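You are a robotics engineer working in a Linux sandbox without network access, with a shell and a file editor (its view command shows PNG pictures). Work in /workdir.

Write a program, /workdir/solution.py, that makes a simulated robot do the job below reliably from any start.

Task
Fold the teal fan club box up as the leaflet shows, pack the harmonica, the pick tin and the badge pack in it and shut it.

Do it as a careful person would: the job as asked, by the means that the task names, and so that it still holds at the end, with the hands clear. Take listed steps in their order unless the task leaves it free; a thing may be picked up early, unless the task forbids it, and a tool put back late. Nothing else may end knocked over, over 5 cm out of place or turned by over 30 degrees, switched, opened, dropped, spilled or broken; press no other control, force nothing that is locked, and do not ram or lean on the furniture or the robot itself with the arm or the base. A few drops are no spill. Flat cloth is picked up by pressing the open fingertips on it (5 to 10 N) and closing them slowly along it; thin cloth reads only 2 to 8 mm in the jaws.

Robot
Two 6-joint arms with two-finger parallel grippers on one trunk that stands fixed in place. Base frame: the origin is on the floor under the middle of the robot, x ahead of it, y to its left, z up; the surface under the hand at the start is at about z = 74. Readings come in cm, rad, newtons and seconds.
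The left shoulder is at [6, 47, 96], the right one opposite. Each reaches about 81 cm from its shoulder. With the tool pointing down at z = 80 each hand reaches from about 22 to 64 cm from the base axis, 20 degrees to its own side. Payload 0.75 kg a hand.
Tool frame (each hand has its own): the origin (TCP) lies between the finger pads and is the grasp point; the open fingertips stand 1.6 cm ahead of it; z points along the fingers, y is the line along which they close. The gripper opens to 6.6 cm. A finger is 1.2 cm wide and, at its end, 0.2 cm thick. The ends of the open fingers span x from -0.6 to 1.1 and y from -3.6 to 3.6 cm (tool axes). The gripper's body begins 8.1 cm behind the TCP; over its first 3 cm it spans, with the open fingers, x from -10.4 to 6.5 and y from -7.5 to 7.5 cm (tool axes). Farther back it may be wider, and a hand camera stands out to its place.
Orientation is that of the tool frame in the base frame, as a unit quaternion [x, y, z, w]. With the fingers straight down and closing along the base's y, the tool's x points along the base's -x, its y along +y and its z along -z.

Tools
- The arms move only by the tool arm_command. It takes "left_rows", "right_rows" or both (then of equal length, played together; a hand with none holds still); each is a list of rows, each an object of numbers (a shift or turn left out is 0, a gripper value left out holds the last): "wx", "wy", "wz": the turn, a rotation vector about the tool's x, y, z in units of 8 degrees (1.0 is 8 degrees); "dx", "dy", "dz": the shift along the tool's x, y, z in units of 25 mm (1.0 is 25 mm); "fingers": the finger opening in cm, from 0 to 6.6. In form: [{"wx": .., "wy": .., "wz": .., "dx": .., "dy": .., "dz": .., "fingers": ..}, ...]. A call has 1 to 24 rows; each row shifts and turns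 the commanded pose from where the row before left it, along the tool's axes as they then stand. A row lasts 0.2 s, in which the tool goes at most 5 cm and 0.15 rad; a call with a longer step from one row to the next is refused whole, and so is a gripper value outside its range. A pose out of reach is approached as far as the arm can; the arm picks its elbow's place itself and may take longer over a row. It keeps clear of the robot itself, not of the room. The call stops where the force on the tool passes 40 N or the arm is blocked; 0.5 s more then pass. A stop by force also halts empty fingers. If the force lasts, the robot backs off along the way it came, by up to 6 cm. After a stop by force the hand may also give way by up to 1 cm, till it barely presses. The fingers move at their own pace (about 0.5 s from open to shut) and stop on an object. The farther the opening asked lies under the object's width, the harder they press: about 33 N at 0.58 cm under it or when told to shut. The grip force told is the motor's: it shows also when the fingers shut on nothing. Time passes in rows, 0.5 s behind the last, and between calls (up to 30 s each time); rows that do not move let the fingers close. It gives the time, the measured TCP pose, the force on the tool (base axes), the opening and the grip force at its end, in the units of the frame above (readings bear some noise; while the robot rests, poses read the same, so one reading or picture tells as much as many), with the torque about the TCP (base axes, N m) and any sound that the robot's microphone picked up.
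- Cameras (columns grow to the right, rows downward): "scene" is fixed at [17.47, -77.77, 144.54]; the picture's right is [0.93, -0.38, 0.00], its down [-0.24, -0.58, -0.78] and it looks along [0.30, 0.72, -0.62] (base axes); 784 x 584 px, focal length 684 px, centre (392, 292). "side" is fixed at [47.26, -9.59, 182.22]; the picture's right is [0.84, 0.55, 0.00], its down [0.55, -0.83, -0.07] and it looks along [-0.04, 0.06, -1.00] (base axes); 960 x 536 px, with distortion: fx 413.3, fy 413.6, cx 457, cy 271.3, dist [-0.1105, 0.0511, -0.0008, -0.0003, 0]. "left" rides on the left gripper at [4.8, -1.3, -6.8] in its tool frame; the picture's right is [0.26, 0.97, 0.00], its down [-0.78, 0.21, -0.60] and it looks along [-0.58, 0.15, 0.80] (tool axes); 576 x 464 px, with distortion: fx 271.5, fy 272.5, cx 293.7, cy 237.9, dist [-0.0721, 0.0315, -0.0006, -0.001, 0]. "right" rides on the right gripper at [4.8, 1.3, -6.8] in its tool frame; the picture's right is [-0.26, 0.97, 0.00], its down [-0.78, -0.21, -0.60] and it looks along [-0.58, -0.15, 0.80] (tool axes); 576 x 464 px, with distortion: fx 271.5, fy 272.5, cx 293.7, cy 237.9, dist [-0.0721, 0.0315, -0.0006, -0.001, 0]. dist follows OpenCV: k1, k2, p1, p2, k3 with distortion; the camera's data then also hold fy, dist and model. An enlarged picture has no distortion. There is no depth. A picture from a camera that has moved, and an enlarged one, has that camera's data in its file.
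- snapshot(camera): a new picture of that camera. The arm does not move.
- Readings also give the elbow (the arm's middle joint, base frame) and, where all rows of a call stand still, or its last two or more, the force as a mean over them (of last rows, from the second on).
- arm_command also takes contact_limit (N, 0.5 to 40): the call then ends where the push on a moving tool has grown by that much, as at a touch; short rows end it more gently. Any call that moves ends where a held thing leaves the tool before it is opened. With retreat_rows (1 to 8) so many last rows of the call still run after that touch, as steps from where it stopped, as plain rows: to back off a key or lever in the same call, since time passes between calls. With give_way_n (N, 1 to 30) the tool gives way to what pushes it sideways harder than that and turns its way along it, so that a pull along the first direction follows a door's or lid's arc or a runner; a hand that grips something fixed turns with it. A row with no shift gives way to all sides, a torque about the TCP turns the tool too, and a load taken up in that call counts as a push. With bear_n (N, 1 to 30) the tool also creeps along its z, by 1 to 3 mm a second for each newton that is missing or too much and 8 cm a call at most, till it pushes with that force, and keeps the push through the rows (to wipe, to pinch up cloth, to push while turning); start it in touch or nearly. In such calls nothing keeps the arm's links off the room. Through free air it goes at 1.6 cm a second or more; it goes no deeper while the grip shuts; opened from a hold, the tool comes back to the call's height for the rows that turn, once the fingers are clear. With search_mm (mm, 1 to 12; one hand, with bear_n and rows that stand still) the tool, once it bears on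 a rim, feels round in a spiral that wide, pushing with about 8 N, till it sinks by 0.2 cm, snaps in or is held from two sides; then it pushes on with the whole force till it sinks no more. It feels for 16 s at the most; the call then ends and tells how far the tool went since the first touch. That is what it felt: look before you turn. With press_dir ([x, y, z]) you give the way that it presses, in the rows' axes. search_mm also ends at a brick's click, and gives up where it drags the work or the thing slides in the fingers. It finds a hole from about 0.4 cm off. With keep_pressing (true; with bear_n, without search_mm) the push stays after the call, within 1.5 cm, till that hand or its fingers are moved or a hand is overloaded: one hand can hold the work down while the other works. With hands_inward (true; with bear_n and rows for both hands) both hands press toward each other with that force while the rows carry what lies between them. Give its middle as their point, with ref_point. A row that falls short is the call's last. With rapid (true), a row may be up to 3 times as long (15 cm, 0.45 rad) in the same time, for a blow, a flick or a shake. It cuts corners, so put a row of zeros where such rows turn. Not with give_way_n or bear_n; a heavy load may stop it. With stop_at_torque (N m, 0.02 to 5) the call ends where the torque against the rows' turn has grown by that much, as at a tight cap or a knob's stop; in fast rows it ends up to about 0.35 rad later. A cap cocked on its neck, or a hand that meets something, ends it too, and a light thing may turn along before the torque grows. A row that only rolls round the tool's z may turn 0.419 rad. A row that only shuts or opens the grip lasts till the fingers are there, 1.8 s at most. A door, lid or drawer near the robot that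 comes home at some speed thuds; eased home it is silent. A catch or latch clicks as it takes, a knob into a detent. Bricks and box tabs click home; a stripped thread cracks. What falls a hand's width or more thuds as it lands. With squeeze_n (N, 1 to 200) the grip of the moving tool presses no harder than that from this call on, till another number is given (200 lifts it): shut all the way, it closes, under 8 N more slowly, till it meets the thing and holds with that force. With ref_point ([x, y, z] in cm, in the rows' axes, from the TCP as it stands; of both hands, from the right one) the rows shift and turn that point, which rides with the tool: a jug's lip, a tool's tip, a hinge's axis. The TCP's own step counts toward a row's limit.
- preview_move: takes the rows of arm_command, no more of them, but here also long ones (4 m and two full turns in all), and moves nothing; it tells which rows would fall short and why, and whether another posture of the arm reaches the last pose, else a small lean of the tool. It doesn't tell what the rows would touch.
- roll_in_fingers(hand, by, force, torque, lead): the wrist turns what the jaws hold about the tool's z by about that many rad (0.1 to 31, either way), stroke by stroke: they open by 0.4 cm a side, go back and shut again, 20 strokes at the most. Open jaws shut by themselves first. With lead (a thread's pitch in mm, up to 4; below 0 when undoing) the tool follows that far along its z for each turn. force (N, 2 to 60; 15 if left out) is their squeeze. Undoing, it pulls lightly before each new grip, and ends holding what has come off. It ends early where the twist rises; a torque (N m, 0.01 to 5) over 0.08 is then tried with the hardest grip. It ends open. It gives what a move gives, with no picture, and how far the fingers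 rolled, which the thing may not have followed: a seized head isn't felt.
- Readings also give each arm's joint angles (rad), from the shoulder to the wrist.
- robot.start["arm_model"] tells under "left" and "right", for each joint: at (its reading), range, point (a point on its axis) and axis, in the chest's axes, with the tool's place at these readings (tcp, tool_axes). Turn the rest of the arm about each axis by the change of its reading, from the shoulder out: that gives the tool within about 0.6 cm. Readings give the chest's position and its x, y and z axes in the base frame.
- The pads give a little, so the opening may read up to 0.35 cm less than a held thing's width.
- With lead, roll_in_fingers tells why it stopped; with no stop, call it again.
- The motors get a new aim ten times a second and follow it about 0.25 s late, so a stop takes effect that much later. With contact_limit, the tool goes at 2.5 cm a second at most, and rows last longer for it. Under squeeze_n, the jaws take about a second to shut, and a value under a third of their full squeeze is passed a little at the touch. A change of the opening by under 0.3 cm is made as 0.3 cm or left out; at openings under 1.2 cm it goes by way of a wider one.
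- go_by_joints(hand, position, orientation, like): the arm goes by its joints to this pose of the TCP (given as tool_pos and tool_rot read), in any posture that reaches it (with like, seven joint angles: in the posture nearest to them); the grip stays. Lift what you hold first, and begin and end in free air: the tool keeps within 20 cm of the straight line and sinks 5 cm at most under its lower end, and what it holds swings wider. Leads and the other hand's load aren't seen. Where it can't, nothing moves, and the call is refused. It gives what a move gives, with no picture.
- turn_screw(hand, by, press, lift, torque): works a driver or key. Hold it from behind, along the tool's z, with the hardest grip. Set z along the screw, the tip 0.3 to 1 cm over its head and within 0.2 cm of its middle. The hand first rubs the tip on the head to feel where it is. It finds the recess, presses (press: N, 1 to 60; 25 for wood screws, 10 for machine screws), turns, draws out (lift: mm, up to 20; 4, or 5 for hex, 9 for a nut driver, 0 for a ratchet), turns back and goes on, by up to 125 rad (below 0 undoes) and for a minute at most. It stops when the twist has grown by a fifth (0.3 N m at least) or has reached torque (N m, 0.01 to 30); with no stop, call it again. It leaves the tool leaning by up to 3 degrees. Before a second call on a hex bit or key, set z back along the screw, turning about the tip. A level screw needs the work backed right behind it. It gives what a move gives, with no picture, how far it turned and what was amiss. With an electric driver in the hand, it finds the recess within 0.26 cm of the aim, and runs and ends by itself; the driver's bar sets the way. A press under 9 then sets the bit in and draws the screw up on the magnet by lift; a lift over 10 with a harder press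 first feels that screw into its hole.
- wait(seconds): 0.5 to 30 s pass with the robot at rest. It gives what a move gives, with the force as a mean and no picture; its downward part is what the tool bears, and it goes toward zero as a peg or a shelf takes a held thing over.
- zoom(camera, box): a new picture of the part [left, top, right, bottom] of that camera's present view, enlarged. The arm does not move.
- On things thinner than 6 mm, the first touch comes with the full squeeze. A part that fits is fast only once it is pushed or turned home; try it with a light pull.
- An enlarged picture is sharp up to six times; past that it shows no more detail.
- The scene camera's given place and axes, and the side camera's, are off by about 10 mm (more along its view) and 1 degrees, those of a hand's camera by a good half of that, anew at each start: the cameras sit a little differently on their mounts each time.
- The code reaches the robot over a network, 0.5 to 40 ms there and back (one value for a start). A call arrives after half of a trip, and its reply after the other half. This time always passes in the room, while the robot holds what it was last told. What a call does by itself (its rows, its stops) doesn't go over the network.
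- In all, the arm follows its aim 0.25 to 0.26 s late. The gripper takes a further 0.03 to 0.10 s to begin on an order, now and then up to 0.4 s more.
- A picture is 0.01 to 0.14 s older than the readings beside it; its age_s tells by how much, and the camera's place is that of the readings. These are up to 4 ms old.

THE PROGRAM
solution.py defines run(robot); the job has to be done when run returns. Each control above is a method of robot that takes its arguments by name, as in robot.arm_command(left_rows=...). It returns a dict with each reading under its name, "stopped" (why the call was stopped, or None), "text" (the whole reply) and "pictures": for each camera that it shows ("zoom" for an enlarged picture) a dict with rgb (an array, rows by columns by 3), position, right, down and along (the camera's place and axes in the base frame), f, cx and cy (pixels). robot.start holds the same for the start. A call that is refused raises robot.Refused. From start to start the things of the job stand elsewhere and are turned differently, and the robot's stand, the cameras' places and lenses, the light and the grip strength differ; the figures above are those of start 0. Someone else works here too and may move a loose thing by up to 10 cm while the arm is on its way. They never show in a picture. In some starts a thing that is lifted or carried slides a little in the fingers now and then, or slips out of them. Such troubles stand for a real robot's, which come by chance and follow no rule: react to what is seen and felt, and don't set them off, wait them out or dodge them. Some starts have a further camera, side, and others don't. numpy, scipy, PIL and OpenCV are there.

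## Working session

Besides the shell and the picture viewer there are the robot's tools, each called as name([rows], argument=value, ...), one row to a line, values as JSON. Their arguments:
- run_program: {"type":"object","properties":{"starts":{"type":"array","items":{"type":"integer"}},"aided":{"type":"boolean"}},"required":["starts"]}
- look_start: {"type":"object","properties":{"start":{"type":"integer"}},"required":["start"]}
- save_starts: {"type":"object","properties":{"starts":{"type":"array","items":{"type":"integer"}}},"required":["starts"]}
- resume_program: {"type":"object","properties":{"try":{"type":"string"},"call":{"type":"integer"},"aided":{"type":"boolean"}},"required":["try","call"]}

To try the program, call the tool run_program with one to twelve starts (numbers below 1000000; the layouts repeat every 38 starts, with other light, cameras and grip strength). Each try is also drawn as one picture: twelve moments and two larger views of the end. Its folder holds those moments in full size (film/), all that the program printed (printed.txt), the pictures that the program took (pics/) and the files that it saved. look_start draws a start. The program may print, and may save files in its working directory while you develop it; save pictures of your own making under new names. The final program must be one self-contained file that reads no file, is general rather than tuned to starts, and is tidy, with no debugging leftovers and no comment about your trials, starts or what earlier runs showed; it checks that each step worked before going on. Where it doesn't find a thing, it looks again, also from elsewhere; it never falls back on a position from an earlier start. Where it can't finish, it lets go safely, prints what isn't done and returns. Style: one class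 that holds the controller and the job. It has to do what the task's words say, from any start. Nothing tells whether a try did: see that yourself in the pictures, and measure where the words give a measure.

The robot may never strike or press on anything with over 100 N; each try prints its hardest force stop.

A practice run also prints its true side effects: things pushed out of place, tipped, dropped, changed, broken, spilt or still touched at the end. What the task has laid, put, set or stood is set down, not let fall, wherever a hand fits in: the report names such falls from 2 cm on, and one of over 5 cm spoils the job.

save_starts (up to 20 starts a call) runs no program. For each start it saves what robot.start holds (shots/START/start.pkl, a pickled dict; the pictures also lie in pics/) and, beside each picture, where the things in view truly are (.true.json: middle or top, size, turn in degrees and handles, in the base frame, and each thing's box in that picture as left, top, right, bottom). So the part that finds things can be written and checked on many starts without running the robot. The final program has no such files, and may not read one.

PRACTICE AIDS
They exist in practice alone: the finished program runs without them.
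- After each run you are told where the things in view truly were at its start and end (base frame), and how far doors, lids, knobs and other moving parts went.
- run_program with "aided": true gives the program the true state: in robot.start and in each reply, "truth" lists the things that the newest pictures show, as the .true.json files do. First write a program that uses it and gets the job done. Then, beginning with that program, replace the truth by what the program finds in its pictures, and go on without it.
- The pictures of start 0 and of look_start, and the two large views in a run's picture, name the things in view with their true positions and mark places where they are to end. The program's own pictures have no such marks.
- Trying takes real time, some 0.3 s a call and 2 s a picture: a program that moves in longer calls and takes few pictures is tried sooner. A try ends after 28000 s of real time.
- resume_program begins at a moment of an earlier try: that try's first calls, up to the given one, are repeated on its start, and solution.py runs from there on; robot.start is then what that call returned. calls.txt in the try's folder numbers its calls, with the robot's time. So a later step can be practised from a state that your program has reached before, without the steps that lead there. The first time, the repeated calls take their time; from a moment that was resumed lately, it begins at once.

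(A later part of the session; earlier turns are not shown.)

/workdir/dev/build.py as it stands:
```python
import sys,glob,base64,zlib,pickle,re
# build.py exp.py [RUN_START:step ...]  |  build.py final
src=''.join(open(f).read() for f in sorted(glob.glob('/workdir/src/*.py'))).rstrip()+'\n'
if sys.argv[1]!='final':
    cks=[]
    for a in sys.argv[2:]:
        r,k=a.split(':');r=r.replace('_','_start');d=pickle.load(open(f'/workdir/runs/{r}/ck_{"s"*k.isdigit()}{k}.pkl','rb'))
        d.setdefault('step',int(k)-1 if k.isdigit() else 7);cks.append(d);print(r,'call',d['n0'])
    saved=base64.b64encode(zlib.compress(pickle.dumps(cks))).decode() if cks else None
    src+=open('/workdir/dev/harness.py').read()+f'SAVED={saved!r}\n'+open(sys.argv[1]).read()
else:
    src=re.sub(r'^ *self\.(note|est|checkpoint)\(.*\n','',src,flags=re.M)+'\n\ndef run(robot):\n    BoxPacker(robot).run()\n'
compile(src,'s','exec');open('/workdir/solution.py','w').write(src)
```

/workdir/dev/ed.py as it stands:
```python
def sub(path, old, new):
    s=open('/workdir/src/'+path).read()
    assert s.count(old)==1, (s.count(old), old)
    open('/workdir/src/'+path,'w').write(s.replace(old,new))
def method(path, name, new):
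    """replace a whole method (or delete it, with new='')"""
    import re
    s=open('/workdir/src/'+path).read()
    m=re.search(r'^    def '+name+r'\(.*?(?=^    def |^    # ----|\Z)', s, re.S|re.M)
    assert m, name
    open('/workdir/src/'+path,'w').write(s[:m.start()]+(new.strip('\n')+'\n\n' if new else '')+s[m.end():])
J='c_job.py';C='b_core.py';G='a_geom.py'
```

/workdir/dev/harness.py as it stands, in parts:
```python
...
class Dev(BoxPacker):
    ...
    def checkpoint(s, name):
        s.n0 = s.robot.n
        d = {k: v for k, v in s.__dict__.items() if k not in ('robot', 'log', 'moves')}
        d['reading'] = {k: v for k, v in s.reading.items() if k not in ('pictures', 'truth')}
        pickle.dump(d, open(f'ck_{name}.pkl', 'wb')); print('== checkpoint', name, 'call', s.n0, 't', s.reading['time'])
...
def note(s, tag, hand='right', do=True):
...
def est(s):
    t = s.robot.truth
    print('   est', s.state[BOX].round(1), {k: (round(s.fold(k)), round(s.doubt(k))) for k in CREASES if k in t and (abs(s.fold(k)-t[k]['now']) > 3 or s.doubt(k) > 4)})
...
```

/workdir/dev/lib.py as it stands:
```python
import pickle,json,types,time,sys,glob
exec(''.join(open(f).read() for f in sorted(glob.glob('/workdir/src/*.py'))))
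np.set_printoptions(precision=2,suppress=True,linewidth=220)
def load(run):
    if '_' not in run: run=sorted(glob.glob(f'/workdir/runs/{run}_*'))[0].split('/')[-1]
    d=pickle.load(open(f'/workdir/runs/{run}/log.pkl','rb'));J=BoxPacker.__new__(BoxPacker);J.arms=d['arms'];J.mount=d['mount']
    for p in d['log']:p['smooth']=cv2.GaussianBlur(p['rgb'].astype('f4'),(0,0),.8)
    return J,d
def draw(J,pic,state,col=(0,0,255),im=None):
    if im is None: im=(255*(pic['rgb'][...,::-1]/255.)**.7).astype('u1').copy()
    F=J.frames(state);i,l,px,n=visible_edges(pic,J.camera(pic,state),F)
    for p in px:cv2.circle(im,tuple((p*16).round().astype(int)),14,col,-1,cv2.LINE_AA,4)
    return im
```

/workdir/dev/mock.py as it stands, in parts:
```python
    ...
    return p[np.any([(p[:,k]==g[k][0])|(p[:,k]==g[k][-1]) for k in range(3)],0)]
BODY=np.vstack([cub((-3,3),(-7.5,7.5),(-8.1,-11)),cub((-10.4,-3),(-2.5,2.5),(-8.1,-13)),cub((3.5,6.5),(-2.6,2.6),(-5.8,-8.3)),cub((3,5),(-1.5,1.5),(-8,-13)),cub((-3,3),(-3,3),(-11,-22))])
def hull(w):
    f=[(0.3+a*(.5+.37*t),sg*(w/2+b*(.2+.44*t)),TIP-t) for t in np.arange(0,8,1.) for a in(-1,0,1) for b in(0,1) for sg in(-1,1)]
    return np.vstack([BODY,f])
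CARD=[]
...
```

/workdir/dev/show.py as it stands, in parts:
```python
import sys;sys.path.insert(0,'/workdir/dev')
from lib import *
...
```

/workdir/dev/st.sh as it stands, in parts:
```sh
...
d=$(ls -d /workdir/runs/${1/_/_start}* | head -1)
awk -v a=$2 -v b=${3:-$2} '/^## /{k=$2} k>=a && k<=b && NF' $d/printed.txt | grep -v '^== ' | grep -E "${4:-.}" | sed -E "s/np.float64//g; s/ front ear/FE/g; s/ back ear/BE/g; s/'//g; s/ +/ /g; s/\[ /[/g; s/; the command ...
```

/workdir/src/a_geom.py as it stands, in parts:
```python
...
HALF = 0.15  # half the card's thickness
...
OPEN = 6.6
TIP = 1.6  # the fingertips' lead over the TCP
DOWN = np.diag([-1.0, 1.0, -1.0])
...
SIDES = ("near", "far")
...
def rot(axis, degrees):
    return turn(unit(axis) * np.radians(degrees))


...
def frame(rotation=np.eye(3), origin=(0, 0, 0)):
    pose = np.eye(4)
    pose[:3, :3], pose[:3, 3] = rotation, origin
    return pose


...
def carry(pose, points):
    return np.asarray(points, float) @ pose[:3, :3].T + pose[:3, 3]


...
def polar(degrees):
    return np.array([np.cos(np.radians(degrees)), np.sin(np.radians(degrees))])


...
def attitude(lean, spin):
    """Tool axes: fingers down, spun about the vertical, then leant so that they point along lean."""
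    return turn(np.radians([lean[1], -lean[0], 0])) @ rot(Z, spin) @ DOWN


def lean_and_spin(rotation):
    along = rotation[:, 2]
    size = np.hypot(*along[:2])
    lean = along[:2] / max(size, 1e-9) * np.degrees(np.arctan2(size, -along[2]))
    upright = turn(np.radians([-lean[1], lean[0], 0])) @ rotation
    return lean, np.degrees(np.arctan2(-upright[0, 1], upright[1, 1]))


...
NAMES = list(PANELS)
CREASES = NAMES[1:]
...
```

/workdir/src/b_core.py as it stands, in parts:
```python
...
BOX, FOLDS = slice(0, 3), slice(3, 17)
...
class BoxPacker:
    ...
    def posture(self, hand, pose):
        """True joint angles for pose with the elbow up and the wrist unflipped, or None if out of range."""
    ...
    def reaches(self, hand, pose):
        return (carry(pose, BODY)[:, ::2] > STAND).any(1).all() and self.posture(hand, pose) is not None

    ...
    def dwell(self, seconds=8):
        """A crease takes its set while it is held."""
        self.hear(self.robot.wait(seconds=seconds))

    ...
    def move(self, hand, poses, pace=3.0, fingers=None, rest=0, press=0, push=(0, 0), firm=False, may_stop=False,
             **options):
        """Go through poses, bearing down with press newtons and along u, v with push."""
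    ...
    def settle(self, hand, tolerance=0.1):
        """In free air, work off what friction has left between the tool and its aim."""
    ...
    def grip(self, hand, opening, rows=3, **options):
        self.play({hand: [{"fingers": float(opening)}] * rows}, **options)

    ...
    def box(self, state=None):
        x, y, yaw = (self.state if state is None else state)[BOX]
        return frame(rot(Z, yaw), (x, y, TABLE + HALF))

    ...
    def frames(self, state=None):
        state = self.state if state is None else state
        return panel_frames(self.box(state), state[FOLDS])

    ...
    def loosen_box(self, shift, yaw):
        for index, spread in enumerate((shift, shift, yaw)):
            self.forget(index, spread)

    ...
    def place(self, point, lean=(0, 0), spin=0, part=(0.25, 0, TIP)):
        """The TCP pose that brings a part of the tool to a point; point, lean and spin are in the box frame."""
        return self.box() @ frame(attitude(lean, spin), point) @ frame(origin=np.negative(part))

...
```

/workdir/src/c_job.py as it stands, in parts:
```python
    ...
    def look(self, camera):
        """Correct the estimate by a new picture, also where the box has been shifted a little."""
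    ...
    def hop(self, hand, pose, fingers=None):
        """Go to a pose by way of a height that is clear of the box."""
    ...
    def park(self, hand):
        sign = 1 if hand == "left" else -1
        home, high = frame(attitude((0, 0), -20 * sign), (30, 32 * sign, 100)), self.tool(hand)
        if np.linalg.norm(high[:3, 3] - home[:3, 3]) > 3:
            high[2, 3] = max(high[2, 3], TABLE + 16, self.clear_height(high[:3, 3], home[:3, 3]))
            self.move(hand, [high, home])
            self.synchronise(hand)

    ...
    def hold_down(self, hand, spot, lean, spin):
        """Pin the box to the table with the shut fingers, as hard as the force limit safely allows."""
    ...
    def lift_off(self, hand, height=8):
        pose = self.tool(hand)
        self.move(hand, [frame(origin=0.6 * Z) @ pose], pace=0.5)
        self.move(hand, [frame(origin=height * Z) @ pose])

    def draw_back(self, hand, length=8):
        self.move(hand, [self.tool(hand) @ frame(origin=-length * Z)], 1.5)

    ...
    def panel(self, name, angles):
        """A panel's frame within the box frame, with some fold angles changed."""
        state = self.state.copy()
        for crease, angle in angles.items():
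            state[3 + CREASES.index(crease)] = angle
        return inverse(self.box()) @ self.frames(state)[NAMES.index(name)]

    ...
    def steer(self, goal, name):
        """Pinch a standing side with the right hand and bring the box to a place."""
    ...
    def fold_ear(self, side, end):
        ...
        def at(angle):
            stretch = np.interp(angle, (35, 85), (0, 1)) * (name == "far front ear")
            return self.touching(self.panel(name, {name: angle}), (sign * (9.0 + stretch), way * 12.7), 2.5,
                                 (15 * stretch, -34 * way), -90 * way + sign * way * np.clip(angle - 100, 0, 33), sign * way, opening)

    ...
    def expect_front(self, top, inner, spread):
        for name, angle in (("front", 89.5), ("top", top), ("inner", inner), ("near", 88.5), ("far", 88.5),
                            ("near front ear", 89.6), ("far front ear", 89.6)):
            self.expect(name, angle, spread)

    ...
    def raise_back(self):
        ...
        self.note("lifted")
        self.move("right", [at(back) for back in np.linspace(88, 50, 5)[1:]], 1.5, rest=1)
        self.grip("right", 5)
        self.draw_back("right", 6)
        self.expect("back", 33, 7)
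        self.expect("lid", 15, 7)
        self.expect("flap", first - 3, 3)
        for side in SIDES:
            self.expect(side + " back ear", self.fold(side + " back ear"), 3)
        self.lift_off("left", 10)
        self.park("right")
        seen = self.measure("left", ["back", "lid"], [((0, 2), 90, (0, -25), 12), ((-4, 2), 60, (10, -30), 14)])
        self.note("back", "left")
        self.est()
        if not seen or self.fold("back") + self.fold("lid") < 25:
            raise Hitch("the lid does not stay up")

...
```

```bash
cd /workdir && cat > /tmp/q.py <<'E'
import sys;sys.path.insert(0,'/workdir/dev')
from lib import *
from scipy.spatial import cKDTree
src=open('/workdir/dev/mock.py').read();exec(src[src.index('def cub'):src.index('JOB=[]')])
J,d=load('063_start5');J.state=d['log'][-1]['state']*0;J.state[BOX]=35,-10,0
for n,a in dict(front=90,top=60,inner=120,near=88,far=88).items():J.state[3+CREASES.index(n)]=a
for s in SIDES:
    J.state[3+CREASES.index(s+' front ear')]=90;J.state[3+CREASES.index(s+' back ear')]=80
C=cKDTree(np.vstack([carry(f,c) for n,f,c in zip(NAMES,J.frames(),CARD) if n not in('front','top','inner') and 'front' not in n]))
res=[]
for lu,la in ((-3.9,20),(-3,28),(-2.2,35)):
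  L=J.place((lu,7.75,1.5),(la,0),0,(.25,-.6,TIP));PL=carry(L,hull(1.2));TL=cKDTree(PL)
  print('left',lu,la,'card',C.query(PL[PL[:,2]>76.5])[0].min().round(1),'reach',J.reaches('left',L))
  for u in (2.5,3.5,4.5,5.5):
    for yaw in (-15,0,15):
      for roll in (-20,0,20):
        R=rot(Z,yaw)@rot(X,62)@rot(Z,roll)@DOWN
        T=J.box()@frame(R,(u,8.1,5.3))@frame(origin=-np.array((.25,-(.2+.44*1.8),TIP-1.8)))
        P=carry(T,hull(0));q=J.posture('right',T)
        res.append((min(TL.query(P)[0].min()-1,C.query(P)[0].min()),lu,la,u,yaw,roll,TL.query(P)[0].min(),C.query(P)[0].min(),P[:,2].min()-74,None if q is None else np.degrees(q).round()))
for r in sorted(res,key=lambda r:-r[0])[:14]:print(np.round(r[:-1],1),r[-1])
print()
for r in sorted([r for r in res if r[5]==0],key=lambda r:-r[0])[:6]:print(np.round(r[:-1],1),r[-1])
E
python3 /tmp/q.py
```

```text
left -3.9 20 card 0.6 reach True
left -3 28 card 0.5 reach True
left -2.2 35 card 0.4 reach True
[  0.7  -2.2  35.    5.5   0.  -20.    2.1   0.7   2.8] [ 39.  46.  94. 100.  45. -25.]
[  0.6  -2.2  35.    4.5   0.  -20.    1.6   1.3   2.8] [ 39.  45.  96. 102.  44. -26.]
[  0.5  -2.2  35.    2.5  15.  -20.    1.5   1.3   2.8] [ 38.  48.  90.  86.  54. -21.]
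[  0.5  -3.   28.    3.5  15.  -20.    1.6   0.5   2.8] [ 38.  49.  87.  84.  55. -19.]
[  0.5  -2.2  35.    3.5  15.  -20.    1.9   0.5   2.8] [ 38.  49.  87.  84.  55. -19.]
[  0.5  -3.   28.    5.5   0.  -20.    1.5   0.7   2.8] [ 39.  46.  94. 100.  45. -25.]
[ 0.4 -2.2 35.   4.5  0.   0.   1.4  0.5  3.4] [ 40.  45.  97. 103.  44. -47.]
[ 0.4 -3.  28.   5.5  0.   0.   1.6  0.4  3.4] [ 39.  46.  95. 101.  44. -45.]
[ 0.4 -2.2 35.   5.5  0.   0.   2.1  0.4  3.4] [ 39.  46.  95. 101.  44. -45.]
[  0.3  -3.   28.    2.5  15.  -20.    1.3   1.3   2.8] [ 38.  48.  90.  86.  54. -21.]
[  0.3  -3.9  20.    3.5  15.  -20.    1.3   0.5   2.8] [ 38.  49.  87.  84.  55. -19.]
[  0.2  -3.9  20.    2.5  15.  -20.    1.2   1.3   2.8] [ 38.  48.  90.  86.  54. -21.]
[ 0.2 -3.  28.   2.5 15.   0.   1.3  0.2  3.4] [ 39.  47.  91.  86.  54. -41.]
[ 0.2 -2.2 35.   2.5 15.   0.   1.4  0.2  3.4] [ 39.  47.  91.  86.  54. -41.]

[ 0.4 -2.2 35.   4.5  0.   0.   1.4  0.5  3.4] [ 40.  45.  97. 103.  44. -47.]
[ 0.4 -3.  28.   5.5  0.   0.   1.6  0.4  3.4] [ 39.  46.  95. 101.  44. -45.]
[ 0.4 -2.2 35.   5.5  0.   0.   2.1  0.4  3.4] [ 39.  46.  95. 101.  44. -45.]
[ 0.2 -3.  28.   2.5 15.   0.   1.3  0.2  3.4] [ 39.  47.  91.  86.  54. -41.]
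[ 0.2 -2.2 35.   2.5 15.   0.   1.4  0.2  3.4] [ 39.  47.  91.  86.  54. -41.]
[ 0.2 -3.9 20.   5.5 15.   0.   2.1  0.2  3.4] [ 36.  51.  83.  82.  56. -36.]
```

```bash
cd /workdir && cat > /tmp/q.py <<'E'
import sys;sys.path.insert(0,'/workdir/dev')
from lib import *
from scipy.spatial import cKDTree
src=open('/workdir/dev/mock.py').read();exec(src[src.index('def cub'):src.index('JOB=[]')].replace('BODY','HB'))
J,d=load('063_start5');J.state=d['log'][-1]['state']*0
for n,a in dict(front=90,top=60,inner=120,near=88,far=88).items():J.state[3+CREASES.index(n)]=a
for s in SIDES:
    J.state[3+CREASES.index(s+' front ear')]=90;J.state[3+CREASES.index(s+' back ear')]=80
res=[]
for bx in (32,34,36,38):
 J.state[BOX]=bx,-10,0
 C=cKDTree(np.vstack([carry(f,c) for n,f,c in zip(NAMES,J.frames(),CARD) if n not in('front','top','inner') and 'front' not in n]))
 Rs=[]
 for u in (-6.5,-5,4,5.5,7):
   for a in (-20,-10,0,10):
     for sp in (-120,-90,-70,-45):
       for b in (0,-8):
        T=J.place((u,8.1,5.4),(a,b),sp)
        if J.reaches('right',T): Rs.append((u,a,b,sp,carry(T,hull(0)),np.degrees(J.posture('right',T)[1])))
 for lu,la in ((-4.8,0),(-4.5,10),(-3.9,20),(-3,28),(-2.2,35),(4.8,0),(4.5,-10)):
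  for ls in (0,180):
   L=J.place((lu,7.75,1.5),(la,0),ls,(.25,-.6*(1 if ls==0 else -1),TIP));PL=carry(L,hull(1.2));TL=cKDTree(PL)
   if not J.reaches('left',L):continue
   for u,a,b,sp,P,q in Rs:
     if u*lu<0: res.append((TL.query(P,distance_upper_bound=5)[0].min(),bx,lu,la,ls,u,a,b,sp,q,np.degrees(J.posture('left',L)[1])))
print('gap bx lu la ls | u a b spin | pitchR pitchL')
for r in sorted(res,key=lambda r:-r[0])[:14]:print(np.round(r,1))
for name,f in (('a=0',lambda r:r[6]==0),('ls=0',lambda r:r[4]==0),('spin-90',lambda r:r[8]==-90)):
  print(name)
  for r in sorted([r for r in res if f(r)],key=lambda r:-r[0])[:7]:print(np.round(r,1))
E
time python3 /tmp/q.py
```

```text
gap bx lu la ls | u a b spin | pitchR pitchL
[  2.3  32.   -4.8   0.  180.    7.  -10.    0.  -45.   58.6  48.7]
[  1.7  38.   -3.9  20.  180.    5.5   0.    0.  -90.   59.5  49.8]
[  1.6  32.    4.8   0.    0.   -6.5  10.   -8.  -45.   40.7  60. ]
[  1.5  32.    4.8   0.    0.   -6.5  10.    0.  -45.   35.7  60. ]
[  1.4  32.   -2.2  35.    0.    7.  -10.    0.  -45.   58.6  47.8]
[  1.4  32.   -4.8   0.  180.    7.  -10.    0.  -90.   58.   48.7]
[  1.3  38.   -3.9  20.  180.    5.5   0.    0.  -70.   59.7  49.8]
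[  1.1  32.   -4.8   0.  180.    7.    0.    0.  -45.   51.5  48.7]
[  1.1  34.   -4.8   0.  180.    7.    0.    0.  -45.   54.8  50.4]
[  1.1  36.   -4.8   0.  180.    7.    0.    0.  -45.   58.9  52.2]
[  1.1  32.   -4.8   0.  180.    4.  -20.    0.  -45.   60.8  48.7]
[  1.1  32.   -4.8   0.  180.    4.  -20.    0.  -70.   60.4  48.7]
[  1.1  32.   -4.8   0.  180.    5.5 -10.    0.  -45.   55.5  48.7]
[  1.1  34.   -4.8   0.  180.    5.5 -10.    0.  -45.   59.8  50.4]
a=0
[  1.7  38.   -3.9  20.  180.    5.5   0.    0.  -90.   59.5  49.8]
[  1.3  38.   -3.9  20.  180.    5.5   0.    0.  -70.   59.7  49.8]
[  1.1  32.   -4.8   0.  180.    7.    0.    0.  -45.   51.5  48.7]
[  1.1  34.   -4.8   0.  180.    7.    0.    0.  -45.   54.8  50.4]
[  1.1  36.   -4.8   0.  180.    7.    0.    0.  -45.   58.9  52.2]
[  0.7  38.   -3.9  20.  180.    5.5   0.    0.  -45.   60.2  49.8]
[  0.5  38.   -4.5  10.  180.    5.5   0.    0.  -45.   60.2  51.2]
ls=0
[  1.6  32.    4.8   0.    0.   -6.5  10.   -8.  -45.   40.7  60. ]
[  1.5  32.    4.8   0.    0.   -6.5  10.    0.  -45.   35.7  60. ]
[  1.4  32.   -2.2  35.    0.    7.  -10.    0.  -45.   58.6  47.8]
[  0.9  32.    4.8   0.    0.   -6.5  10.    0.  -90.   35.5  60. ]
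[  0.9  32.    4.8   0.    0.   -6.5  10.   -8.  -90.   40.5  60. ]
[  0.8  32.   -2.2  35.    0.    7.  -10.    0.  -90.   58.   47.8]
[  0.7  32.   -3.   28.    0.    7.  -10.    0.  -45.   58.6  46.7]
spin-90
[  1.7  38.   -3.9  20.  180.    5.5   0.    0.  -90.   59.5  49.8]
[  1.4  32.   -4.8   0.  180.    7.  -10.    0.  -90.   58.   48.7]
[  1.   32.   -4.8   0.  180.    4.  -20.    0.  -90.   60.1  48.7]
[  0.9  38.   -3.9  20.  180.    7.   10.    0.  -90.   55.   49.8]
[  0.9  32.    4.8   0.    0.   -6.5  10.    0.  -90.   35.5  60. ]
[  0.9  32.    4.8   0.    0.   -6.5  10.   -8.  -90.   40.5  60. ]
[  0.8  32.   -2.2  35.    0.    7.  -10.    0.  -90.   58.   47.8]
real	0m5.401s
user	0m5.123s
sys	0m0.417s
```

```bash
cd /workdir && cp -r src src_v3 && cat > /tmp/e.py <<'E'
exec(open('/workdir/dev/ed.py').read())
method(J,'roll_inner_wall','''
    def roll_inner_wall(self):
        """Roll the inner wall over the ears with one left fingertip, while the other stays behind the front wall."""
        def spot(top, inner):
            return carry(self.panel("inner", {"front": 90, "top": top, "inner": inner}), (0, 18.1, -HALF))[1:]

        def jaw(tip, lean, opening):
            return self.place((-3.9, *tip), (0, -lean), 0, (0.25, -opening / 2, TIP))

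        self.hold_down("right", (0, -5), (0, 25), -90)
        self.hop("left", jaw((17, 11), 42, 4.2), 4.2)
        self.look("left")
        self.est()
        self.move("left", [jaw((15.5, 7), 42, 4.2)], 1.0, rest=1)
        self.settle("left", 0.15)
        self.move("left", [jaw(tip, 42, 4.2) for tip in ((9, 6.7), (7.6, 6.5), (6.3, 5.9))], 0.6, rest=1)
        self.note("over", "left")
        for angles in ((8, 88), (11, 100), (11, 116), (22, 120), (35, 120), (47, 121), (56, 121)):
            tip = spot(*angles)
            span = (9.2, 1.4) - tip
            lean, opening = np.clip(np.degrees(np.arctan2(-span[1], span[0])), 0, 42), min(5.3, np.linalg.norm(span))
            self.move("left", [jaw(tip, lean, opening)], 0.6, opening, 2, 3, squeeze_n=200, may_stop=True)
            self.note(f"roll {angles}", "left", angles in ((8, 88), (11, 100), (35, 120)))
        self.move("left", [jaw((7.75, 1.5), 0, 1.2)], 0.6, 1.2, 2, may_stop=True)
        self.note("pinched", "left")
        self.expect_front(52, 122, 2)
        self.loosen_box(0.2, 0.6)
''')
E
python3 /tmp/e.py; cat > dev/e24.py <<'E'
VERBOSE=(7,8)
def prise(j, lean, s, aside):
    W=(0.95+s*polar(lean)[1])/polar(lean)[0]
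    w=5.1-(s+0.95*polar(lean)[1])/polar(lean)[0]
    return j.place((-3.9,7.9,w), *lean_and_spin(rot(X,lean)@attitude((aside,0),0)), (0.25,-W/2,TIP))
def experiment(j):
    j.roll_inner_wall()
    j.move('left',[prise(j,0,3.3,20)],0.6,1.2,2,may_stop=True)
    j.checkpoint('rolled')
    j.grip('left',0,4,squeeze_n=200); j.note('squeezed','left')
    for lean in (0,5,10,15,20):
        j.move('left',[prise(j,lean,3.3,20)],0.5,rest=2,press=14,may_stop=True); j.note(f'lean {lean}','left')
    j.dwell(); j.note('dwelt','left'); print('clicks',j.clicks)
    j.move('left',[prise(j,0,3.3,20)],0.5,rest=2,press=5,may_stop=True); j.note(f'back','left')
    j.grip('left',4); j.draw_back('left'); j.note('free','left')
E
python3 dev/build.py dev/e24.py 063_10:straight && python3 dev/mock.py 10 | tail
```

```text
063_start10 call 422
MOCK call 439 after over hands/stand/table/card/items [99.    6.98  4.66  0.26  2.93]
MOCK call 440 after roll (8, 88) hands/stand/table/card/items [99.    6.97  4.66  0.24  3.14]
MOCK call 441 after roll (11, 100) hands/stand/table/card/items [99.    6.97  4.66  0.27  3.83]
MOCK call 443 after roll (22, 120) hands/stand/table/card/items [99.    6.97  4.66  0.19  5.54]
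MOCK call 444 after roll (35, 120) hands/stand/table/card/items [5.91 6.98 4.66 0.37 6.4 ]
MOCK call 445 after roll (47, 121) hands/stand/table/card/items [5.44 6.98 4.66 0.35 6.93]
MOCK call 452 after lean 10 hands/stand/table/card/items [ 2.14  3.99  4.66  1.89 22.1 ]
MOCK call 453 after lean 15 hands/stand/table/card/items [ 2.03  3.99  4.66  1.58 22.1 ]
MOCK call 455 after dwelt hands/stand/table/card/items [ 1.86  4.05  4.66  2.02 22.1 ]
ok 457 52
```

```bash
cd /workdir && sed -i "s/^    j.checkpoint('rolled')/    j.lift_off('right',9); j.park('right'); j.checkpoint('rolled')/" dev/e24.py && python3 dev/build.py dev/e24.py 063_10:straight && python3 dev/mock.py 10 | tail -3
```

```text
063_start10 call 422
MOCK call 444 after roll (35, 120) hands/stand/table/card/items [5.91 6.98 4.66 0.37 6.4 ]
MOCK call 445 after roll (47, 121) hands/stand/table/card/items [5.44 6.98 4.66 0.35 6.93]
ok 461 58
```

resume_program(try="063_start10", call=422, aided=true)

```text
start 10: the program ran to its end; ended at 820 s after 59 calls; force stops 1, the hardest at 40 N; side effects: w box front is still touched; w box inner is still touched; picture: runs/064_start10/film.png
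truly, at the start (base frame, cm): teal fan club box middle [44.3, -13.4, 74.1], turned 152.0 degrees; harmonica middle [51.1, 35.7, 75.8], turned -174.0 degrees; teal fan club box inside top [44.2, -13.6, 74.3], turned 152.0 degrees; pick tin middle [51.9, 27.7, 75.8], turned -174.0 degrees; badge pack middle [52.9, 18.3, 75.9], turned -174.0 degrees; teal fan club box right side middle [34.9, -8.4, 74.1], turned to -0.0 degrees (shut 90.0, open 0.0); teal fan club box right back ear middle [29.7, -18.2, 74.1], turned to 0.0 degrees (shut 90.0, open 0.0); teal fan club box right front ear middle [40.2, 1.5, 74.1], turned to -0.0 degrees (shut 90.0, open 0.0); teal fan club box back wall middle [39.1, -23.3, 74.1], turned to -0.0 degrees (shut 90.0, open 0.0); teal fan club box front wall middle [49.6, -3.5, 74.1], turned to -0.0 degrees (shut 90.0, open 0.0); picking board middle [52.0, 26.3, 74.4], turned -174.0 degrees; teal fan club box wall top middle [50.9, -1.0, 74.1], turned to -0.0 degrees (shut 90.0, open 0.0); teal fan club box inner wall middle [52.2, 1.4, 74.1], turned to 0.0 degrees (shut 90.0, open 0.0); teal fan club box right lid wing middle [25.4, -28.5, 74.1], turned to 0.0 degrees (shut 90.0, open 0.0); teal fan club box left side middle [53.7, -18.4, 74.1], turned to -0.0 degrees (shut 90.0, open 0.0); teal fan club box lid middle [34.1, -32.7, 74.1], turned to 0.0 degrees (shut 90.0, open 0.0)
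truly, at the end (base frame, cm): teal fan club box middle [32.5, -7.6, 79.6], turned -179.0 degrees; harmonica middle [51.1, 35.7, 75.8], turned -174.0 degrees; teal fan club box inside top [32.5, -7.8, 79.7], turned -179.0 degrees; pick tin middle [51.9, 27.7, 75.8], turned -174.0 degrees; badge pack middle [52.9, 18.3, 75.9], turned -174.0 degrees; teal fan club box right front ear middle [27.7, 0.4, 83.9], turned to 89.2 degrees (shut 90.0, open 0.0); teal fan club box inner wall middle [33.2, -1.2, 84.1], turned to 98.2 degrees (shut 90.0, open 0.0); teal fan club box front wall middle [32.9, 0.9, 82.9], turned to 85.3 degrees (shut 90.0, open 0.0); teal fan club box wall top middle [33.4, 0.7, 85.7], turned to 38.7 degrees (shut 90.0, open 0.0); teal fan club box right side middle [24.8, -8.0, 83.4], turned to 88.1 degrees (shut 90.0, open 0.0); teal fan club box left front ear middle [38.2, 0.5, 82.1], turned to 89.2 degrees (shut 90.0, open 0.0); teal fan club box left side middle [41.0, -7.8, 80.7], turned to 88.1 degrees (shut 90.0, open 0.0); teal fan club box right back ear middle [27.4, -16.6, 82.2], turned to 81.6 degrees (shut 90.0, open 0.0); teal fan club box left back ear middle [38.2, -16.5, 80.3], turned to 82.3 degrees (shut 90.0, open 0.0); teal fan club box back wall middle [32.4, -18.7, 78.4], turned to -1.6 degrees (shut 90.0, open 0.0); teal fan club box right lid wing middle [22.7, -29.7, 78.5], turned to 0.3 degrees (shut 90.0, open 0.0)
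truly, parts that move: teal fan club box right side turns from 90 (shut) to 0 (open) degrees: -0 at the start, -0 to 142.3 on the way, 88.1 at the end; teal fan club box right back ear turns from 90 (shut) to 0 (open) degrees: 0 at the start, -17.2 to 138.8 on the way, 81.6 at the end; teal fan club box right front ear turns from 90 (shut) to 0 (open) degrees: -0 at the start, -17.2 to 139.1 on the way, 89.2 at the end; teal fan club box back wall turns from 90 (shut) to 0 (open) degrees: -0 at the start, -1.6 to 0.9 on the way, -1.6 at the end; teal fan club box front wall turns from 90 (shut) to 0 (open) degrees: -0 at the start, -1.7 to 93.3 on the way, 85.3 at the end; teal fan club box wall top turns from 90 (shut) to 0 (open) degrees: -0 at the start, -3.7 to 61 on the way, 38.7 at the end; teal fan club box inner wall turns from 90 (shut) to 0 (open) degrees: 0 at the start, 0 to 125.8 on the way, 98.2 at the end; teal fan club box right lid wing turns from 90 (shut) to 0 (open) degrees: 0 at the start, 0 to 0.5 on the way, 0.3 at the end
```

```bash
cd /workdir; grep -v '^$' runs/064_start10/printed.txt | sed -E "s/np.float64//g; s/ front ear/FE/g; s/ back ear/BE/g; s/'//g; s/ +/ /g" | cut -c1-230
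```

```text
 est [35.4 -9.6 0.5] {top: (5, 1), inner: (51, 1)}
 over 435 (35.7, -9.4, 74.1, 1.0, 0) {front: 90.5, top: 5.5, inner: 87.2, near: 82.5, nearFE: 90.5, far: 84.1, farFE: 90.3} aim [-3.9 7.86 4.49] is [-3.8 8.03 4.64] F [-3. 6. 5.] w 4.22 0.4
 roll (8, 88) 437 (35.7, -9.4, 74.1, 1.0, 0) {inner: 102.2} aim [-3.9 6.76 3.63] is [-3.89 7.16 3.26] F [-2. 4. 4.] w 5.34 0.4
 roll (11, 100) 439 (35.8, -9.4, 74.1, 1.0, 0) {top: 7.9, inner: 112.7} aim [-3.9 7.08 2.92] is [-3.91 7.33 2.62] F [-3. 6. 5.] w 5.34 1.5
 STOPPED call 441 stopped in row 5 (left hand): the held thing left the tool; the commanded pose is now the measured one
 STOPPED call 443 stopped in row 3 (left hand): the held thing left the tool; the commanded pose is now the measured one
 STOPPED call 446 stopped in row 5 (left hand): the held thing left the tool; the commanded pose is now the measured one
 roll (35, 120) 449 (35.8, -9.3, 74.1, 1.0, 0) {top: 25.9, inner: 125.8, near: 86.6, far: 86.6} aim [-3.9 7.87 1.79] is [-3.96 7.55 1.86] F [ 4. -9. 0.] w 2.79 1.7
 STOPPED call 450 stopped in row 4 (left hand): the held thing left the tool; the commanded pose is now the measured one
 pinched 455 (35.8, -9.3, 74.1, 1.0, 0) {top: 52.3, inner: 121.4} aim [-3.9 8.35 1.5 ] is [-4.15 8.2 1.57] F [-4. 5. 2.] w 1.26 2.7
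 STOPPED call 456 stopped in row 10 (left hand): the held thing left the tool; the commanded pose is now the measured one
== checkpoint rolled call 462 t 795.8
 squeezed 464 (35.9, -9.5, 74.2, 0.0, 0) {top: 58.2} aim [-3.9 8.38 1.8 ] is [-3.96 8.3 1.85] F [-1. 1. -0.] w 0.82 21.1
 lean 0 466 (35.9, -9.4, 74.2, 0.0, 0) {} aim [-3.9 8.38 1.8 ] is [-3.93 8.34 1.86] F [ 1. -2. 16.] w 0.82 22.1
 lean 5 468 (35.9, -9.4, 74.1, 0.0, 0) {top: 60.2, inner: 119.3} aim [-3.9 8.52 1.76] is [-3.91 8.38 1.8 ] F [-2. 5. 22.] w 0.88 22.1
 lean 10 470 (35.9, -9.4, 74.1, 0.0, 0) {} aim [-3.9 8.66 1.72] is [-3.9 8.42 1.76] F [-3. 8. 20.] w 1.05 21.5
 lean 15 472 (35.9, -9.4, 74.1, 0.0, 0) {} aim [-3.9 8.8 1.67] is [-3.89 8.54 1.72] F [-1. 4. 19.] w 1.36 22.0
 lean 20 474 (35.9, -9.5, 74.2, 0.0, 1) {} aim [-3.9 8.94 1.62] is [-3.85 8.54 1.93] F [-4. 13. 21.] w 1.63 22.2
 dwelt 476 (35.9, -9.6, 74.2, 1.0, 1) {} aim [-3.9 8.94 1.62] is [-3.95 8.45 1.79] F [-2. 7. 20.] w 1.67 21.6
clicks 0
 back 478 (35.8, -9.4, 74.2, 1.0, 0) {} aim [-3.9 8.38 1.8 ] is [-4.09 8.38 1.54] F [ 2. -8. 2.] w 0.82 21.9
 free 481 (32.5, -7.6, 79.6, 1.0, 11) {front: 85.3, top: 38.7, inner: 98.2, back: -1.6, near: 88.1, far: 88.1} aim [-6.81 8.33 9.05] is [-7.04 8.51 8.4 ] F [ 2. -2. -3.] w 4.15 3.2
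```

```bash
cd /workdir && python3 dev/show.py 063_5 439 475 064_10 464 474
```

```text
(no output)
```

View /tmp/a.png

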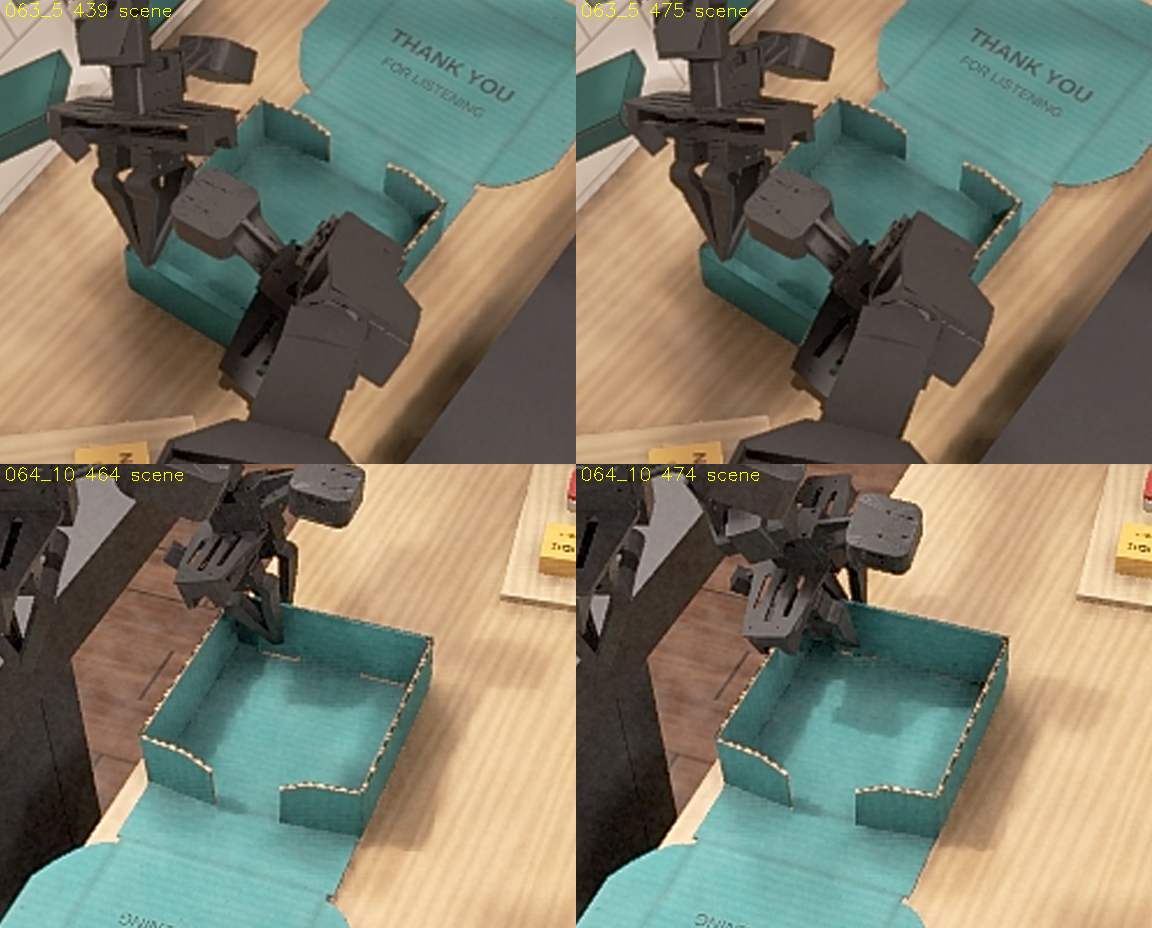

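```bash
cd /workdir && cat > /tmp/e.py <<'E'
exec(open('/workdir/dev/ed.py').read())
sub(J,'''            return self.place((-3.9, *tip), (0, -lean), 0, (0.25, -opening / 2, TIP))
''','''            return self.place((-3.9, *tip), (0, -lean), 180, (0.25, opening / 2, TIP))
''')
sub(J,'''        self.move("left", [jaw((7.75, 1.5), 0, 1.2)], 0.6, 1.2, 2, may_stop=True)
        self.note("pinched", "left")
''','''        self.move("left", [jaw((7.75, 1.5), 0, 1.2)], 0.6, 1.2, 2, may_stop=True)
''')
E
python3 /tmp/e.py; cat > dev/e24.py <<'E'
VERBOSE=(7,8)
def experiment(j):
    def pinch(w): return j.place((-3.9,8.35,w),(20,0),180)
    def at(w,v=8.07): return j.place((6.3,v,w),(0,0),90)
    j.lift_off('right',9) if j.holding['right'] else 0
    j.steer(np.array([37.5,-10,0]),'near')
    j.roll_inner_wall()
    j.move('left',[pinch(2.0)],0.6,rest=2,may_stop=True)
    j.grip('left',0,4,squeeze_n=7); j.note('pinched','left')
    j.lift_off('right',9)
    j.hop('right',j.place((6.3,0,9),(0,0),90),OPEN)
    j.move('right',[at(9)],rest=2)
    j.checkpoint('rolled')
    j.look('right'); j.note('look'); j.est()
    j.move('right',[at(7)],1.5,0,1); j.move('right',[at(6.2)],1.5,rest=1); j.settle('right'); j.note('above')
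    for press in (3,12,20):
        j.move('right',[at(5.1)],0.5,rest=2,press=press,push=(0,-press/5),may_stop=True); j.note(f'press {press}')
    j.holding['right']=at(5.1),20
    if not j.clicks: j.dwell(); j.note('dwelt')
    if not j.clicks: j.move('left',[pinch(1.0)],0.3,rest=2,press=8,may_stop=True); j.note('stroke','left')
    if not j.clicks: j.move('right',[at(5.1)],0.5,rest=2,press=36,push=(0,-5),may_stop=True); j.note(f'shove')
    j.grip('left',3); j.note('open','left')
    j.move('right',[at(5.0)],0.5,rest=2,press=20,push=(0,-4),may_stop=True); j.dwell(); j.note('seated')
    j.draw_back('left'); j.lift_off('right',5); j.note('free')
E
python3 dev/build.py dev/e24.py 063_10:straight && python3 dev/mock.py 10 | tail -12
```

```text
063_start10 call 422
MOCK call 450 after steered hands/stand/table/card/items [99.    4.85  4.66  3.52  0.89]
MOCK call 453 after steered hands/stand/table/card/items [99.    4.55  4.66  1.55  1.16]
MOCK call 454 after over hands/stand/table/card/items [99.    4.43  4.66  0.26  2.92]
Hitch: the left hand cannot reach [33.4 -2.1 78.8]
Traceback (most recent call last):
  File "<string>", line 1731, in run
  File "<string>", line 1770, in experiment
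  File "<string>", line 1296, in roll_inner_wall
  File "<string>", line 598, in move
  File "<string>", line 583, in rows_for
  File "<string>", line 559, in trace
Hitch: the left hand cannot reach [33.4 -2.1 78.8] 454 46
```

```bash
cd /workdir && cat > /tmp/q.py <<'E'
import sys;sys.path.insert(0,'/workdir/dev')
from lib import *
J,d=load('063_start10');J.state=d['log'][-1]['state']*0;J.state[BOX]=37.5,-10,0
print(np.degrees(J.arms['left']['range']).T)
for sp in (0,180):
  for tip,lean,aside in (((17,11),42,0),((6.3,5.9),42,0),((5,4),30,0),((7,2),10,0),((7.75,1.5),0,0),((7.75,1.5),0,20)):
    T=J.place((-3.9,*tip),(aside,-lean),sp,(.25,2,TIP));q=J.posture('left',T);print(sp,tip,lean,aside,None if q is None else np.degrees(q).round())
E
python3 /tmp/q.py
```

```text
[[-175. -104.    2. -175. -105. -175.]
 [ 175.   70.  178.  175.  126.  175.]]
0 (17, 11) 42 0 [ 44.  20. 110.  61.  33.  -4.]
0 (6.3, 5.9) 42 0 [54. 38. 90. 57. 28.  7.]
0 (5, 4) 30 0 [57. 45. 76. 27. 37. 38.]
0 (7, 2) 10 0 [60. 54. 57.  6. 60. 57.]
0 (7.75, 1.5) 0 0 [61. 62. 42.  0. 75. 61.]
0 (7.75, 1.5) 0 20 [ 68.  55.  60. -22.  60.  78.]
180 (17, 11) 42 0 [ 41.  21. 117.  71.  32. 162.]
180 (6.3, 5.9) 42 0 None
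180 (5, 4) 30 0 [  55.   42.   86.   34.   31. -151.]
180 (7, 2) 10 0 [  58.   47.   73.    7.   52. -125.]
180 (7.75, 1.5) 0 0 [  60.   52.   62.   -0.   65. -120.]
180 (7.75, 1.5) 0 20 [ 67.  47.  75. -24.  52. -99.]
```

```bash
cd /workdir && cat > /tmp/q.py <<'E'
import sys;sys.path.insert(0,'/workdir/dev')
from lib import *
J,d=load('063_start10');J.state=d['log'][-1]['state']*0;J.state[BOX]=37.5,-10,0
for aside in (10,15,20):
 for L in (42,36):
  o=[]
  for tip,lean in (((17,11),L),((15.5,7),L),((6.3,5.9),L),((5,4),30),((7.75,1.5),0)):
    T=J.place((-3.9,*tip),*lean_and_spin(rot(X,-lean)@attitude((aside,0),180)),(.25,2,TIP));q=J.posture('left',T);o.append((None if q is None else np.degrees(q)[3:].round(),carry(T,(-10.4,0,-8.1))[::2].round()))
  print(aside,L,*o)
E
python3 /tmp/q.py | sed 's/array//g; s/  */ /g'
```

```text
10 42 (([ 89., 19., 148.]), ([21., 90.])) (([107., 19., 130.]), ([21., 86.])) (([ 89., 13., 156.]), ([21., 84.])) (([ 19., 19., -134.]), ([21., 84.])) (([ -11., 57., -111.]), ([21., 83.]))
10 36 (None, ([21., 90.])) (([ 78., 15., 159.]), ([21., 86.])) (([ 46., 13., -162.]), ([21., 85.])) (([ 19., 19., -134.]), ([21., 84.])) (([ -11., 57., -111.]), ([21., 83.]))
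15 42 (([108., 14., 131.]), ([21., 89.])) (([130., 16., 110.]), ([21., 85.])) (([117., 8., 129.]), ([21., 84.])) (([ 1., 14., -115.]), ([21., 83.])) (([ -17., 54., -105.]), ([21., 82.]))
15 36 (None, ([21., 89.])) (([102., 9., 138.]), ([21., 85.])) (([ 34., 7., -148.]), ([21., 84.])) (([ 1., 14., -115.]), ([21., 83.])) (([ -17., 54., -105.]), ([21., 82.]))
20 42 (([141., 12., 100.]), ([20., 88.])) (([158., 16., 85.]), ([20., 84.])) (([ -4., -7., -108.]), ([20., 83.])) (([-28., 12., -85.]), ([20., 82.])) (([-24., 52., -99.]), ([20., 81.]))
20 36 (([ 95., 3., 146.]), ([20., 88.])) (([-21., -7., -97.]), ([20., 84.])) (([-48., 3., -65.]), ([20., 83.])) (([-28., 12., -85.]), ([20., 82.])) (([-24., 52., -99.]), ([20., 81.]))
```

```bash
cd /workdir && sed -i 's/cub((3,5),(-1.5,1.5),(-8,-13)),//' dev/mock.py && cat > /tmp/e.py <<'E'
exec(open('/workdir/dev/ed.py').read())
sub(J,'''self.place((-3.9, *tip), (0, -lean), 180, (0.25, opening / 2, TIP))''','''self.place((3.8, *tip), (0, -lean), 0, (0.25, -opening / 2, TIP))''')
E
python3 /tmp/e.py; sed -i 's/j.place((-3.9,8.35,w),(20,0),180)/j.place((3.8,8.35,w),(0,0),0)/; s/j.place((6.3,v,w),(0,0),90)/j.place((-6.7,v,w),(15,0),90)/; s/37.5,-10,0/34,-10,0/; s/j.place((6.3,0,9),(0,0),90)/j.place((-8,0,9),(15,0),90)/; s/at(9)/j.place((-9.5,7,9),(15,0),90)/' dev/e24.py; python3 dev/build.py dev/e24.py 063_10:straight && python3 dev/mock.py 10 | tail -12
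```

```text
063_start10 call 422
MOCK call 449 after steered hands/stand/table/card/items [99.    7.97  4.66  3.52  0.84]
MOCK call 452 after steered hands/stand/table/card/items [99.    7.97  4.66  1.54  1.15]
MOCK call 453 after over hands/stand/table/card/items [99.    7.97  4.66  0.25  2.91]
MOCK call 457 after roll (22, 120) hands/stand/table/card/items [99.    7.97  4.66  0.04  5.52]
MOCK call 458 after roll (35, 120) hands/stand/table/card/items [5.91 7.97 4.66 0.35 6.38]
MOCK call 459 after roll (47, 121) hands/stand/table/card/items [5.44 7.97 4.66 0.29 6.91]
MOCK call 460 after roll (56, 121) hands/stand/table/card/items [ 3.62  7.97  4.66  0.21 10.38]
MOCK call 465 after pinched hands/stand/table/card/items [ 1.12  2.8   9.84  4.29 22.1 ]
MOCK call 481 after seated hands/stand/table/card/items [ 0.38  3.54 11.22  5.67 10.93]
MOCK call 483 after seated hands/stand/table/card/items [ 0.5   6.03 14.43 99.   13.76]
ok 483 79
```

```bash
cd /workdir && cat > /tmp/e.py <<'E'
exec(open('/workdir/dev/ed.py').read())
sub(J,'''self.hold_down("right", (0, -5), (0, 25), -90)''','''self.hold_down("right", (-4.5, -4), (8, 20), 90)''')
E
python3 /tmp/e.py; python3 - <<'E'
s=open('/workdir/dev/e24.py').read()
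s=s.replace("""    j.hop('right',j.place((-8,0,9),(15,0),90),OPEN)
    j.move('right',[j.place((-9.5,7,9),(15,0),90)],rest=2)
""","""    j.move('right',[j.place((-9.5,-2,10),(15,0),90),j.place((-9.5,7,9),(15,0),90)],fingers=OPEN,rest=2)
""").replace("j.draw_back('left'); j.lift_off('right',5)","j.draw_back('right',8); j.park('right'); j.draw_back('left')").replace("j.move('right',[at(7)],1.5,0,1)","j.grip('right',0); j.move('right',[at(7)],1.5,rest=1)")
open('/workdir/dev/e24.py','w').write(s)
E
python3 dev/build.py dev/e24.py 063_10:straight && python3 dev/mock.py 10 | tail -6
```

```text
063_start10 call 422
MOCK call 452 after over hands/stand/table/card/items [99.    2.04  4.77  0.25  2.91]
MOCK call 456 after roll (22, 120) hands/stand/table/card/items [4.71 2.04 4.77 0.04 5.52]
MOCK call 457 after roll (35, 120) hands/stand/table/card/items [4.65 2.04 4.77 0.35 6.38]
MOCK call 458 after roll (47, 121) hands/stand/table/card/items [4.64 2.04 4.77 0.29 6.91]
MOCK call 459 after roll (56, 121) hands/stand/table/card/items [ 3.92  2.04  4.77  0.21 10.38]
ok 480 70
```

resume_program(try="063_start10", call=422, aided=true)

```text
start 10: the program ran to its end; ended at 808 s after 60 calls; force stops 0; side effects: w box front is still touched; w box roll is still touched; w box inner is still touched; picture: runs/065_start10/film.png
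truly, at the start (base frame, cm): teal fan club box middle [44.3, -13.4, 74.1], turned 152.0 degrees; harmonica middle [51.1, 35.7, 75.8], turned -174.0 degrees; teal fan club box inside top [44.2, -13.6, 74.3], turned 152.0 degrees; pick tin middle [51.9, 27.7, 75.8], turned -174.0 degrees; badge pack middle [52.9, 18.3, 75.9], turned -174.0 degrees; teal fan club box right side middle [34.9, -8.4, 74.1], turned to -0.0 degrees (shut 90.0, open 0.0); teal fan club box right back ear middle [29.7, -18.2, 74.1], turned to 0.0 degrees (shut 90.0, open 0.0); teal fan club box right front ear middle [40.2, 1.5, 74.1], turned to -0.0 degrees (shut 90.0, open 0.0); teal fan club box back wall middle [39.1, -23.3, 74.1], turned to -0.0 degrees (shut 90.0, open 0.0); teal fan club box front wall middle [49.6, -3.5, 74.1], turned to -0.0 degrees (shut 90.0, open 0.0); picking board middle [52.0, 26.3, 74.4], turned -174.0 degrees; teal fan club box wall top middle [50.9, -1.0, 74.1], turned to -0.0 degrees (shut 90.0, open 0.0); teal fan club box inner wall middle [52.2, 1.4, 74.1], turned to 0.0 degrees (shut 90.0, open 0.0); teal fan club box right lid wing middle [25.4, -28.5, 74.1], turned to 0.0 degrees (shut 90.0, open 0.0); teal fan club box left side middle [53.7, -18.4, 74.1], turned to -0.0 degrees (shut 90.0, open 0.0); teal fan club box lid middle [34.1, -32.7, 74.1], turned to 0.0 degrees (shut 90.0, open 0.0)
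truly, at the end (base frame, cm): teal fan club box middle [34.8, -9.5, 74.6], turned -179.0 degrees; harmonica middle [51.1, 35.7, 75.8], turned -174.0 degrees; teal fan club box inside top [34.8, -9.6, 74.8], turned -179.0 degrees; pick tin middle [51.9, 27.7, 75.8], turned -174.0 degrees; badge pack middle [52.9, 18.3, 75.9], turned -174.0 degrees; teal fan club box inner wall middle [34.6, -1.4, 77.3], turned to 115.3 degrees (shut 90.0, open 0.0); teal fan club box front wall middle [34.6, -0.8, 77.0], turned to 90.3 degrees (shut 90.0, open 0.0); teal fan club box right front ear middle [29.3, -1.2, 76.8], turned to 89.8 degrees (shut 90.0, open 0.0); teal fan club box wall top middle [34.5, -1.1, 79.6], turned to 64.4 degrees (shut 90.0, open 0.0); teal fan club box left side middle [42.9, -9.3, 77.5], turned to 88.1 degrees (shut 90.0, open 0.0); teal fan club box right side middle [26.5, -9.5, 76.8], turned to 88.1 degrees (shut 90.0, open 0.0); teal fan club box left back ear middle [40.3, -18.0, 77.6], turned to 82.4 degrees (shut 90.0, open 0.0); teal fan club box right back ear middle [29.3, -18.6, 77.1], turned to 72.9 degrees (shut 90.0, open 0.0); teal fan club box back wall middle [35.0, -20.7, 74.8], turned to -1.3 degrees (shut 90.0, open 0.0); picking board middle [52.0, 26.3, 74.4], turned -174.0 degrees; teal fan club box lid middle [35.1, -31.3, 74.6], turned to -0.5 degrees (shut 90.0, open 0.0)
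truly, parts that move: teal fan club box right side turns from 90 (shut) to 0 (open) degrees: -0 at the start, -0 to 88.1 on the way, 88.1 at the end; teal fan club box right back ear turns from 90 (shut) to 0 (open) degrees: 0 at the start, 0 to 81.9 on the way, 72.9 at the end; teal fan club box right front ear turns from 90 (shut) to 0 (open) degrees: -0 at the start, -0 to 90.4 on the way, 89.8 at the end; teal fan club box back wall turns from 90 (shut) to 0 (open) degrees: -0 at the start, -1.4 to 0.3 on the way, -1.3 at the end; teal fan club box front wall turns from 90 (shut) to 0 (open) degrees: -0 at the start, -0 to 90.5 on the way, 90.3 at the end; teal fan club box wall top turns from 90 (shut) to 0 (open) degrees: -0 at the start, -0 to 64.4 on the way, 64.4 at the end; teal fan club box inner wall turns from 90 (shut) to 0 (open) degrees: 0 at the start, 0 to 125.5 on the way, 115.3 at the end; teal fan club box right lid wing turns from 90 (shut) to 0 (open) degrees: 0 at the start, 0 to 0.3 on the way, 0.3 at the end
```

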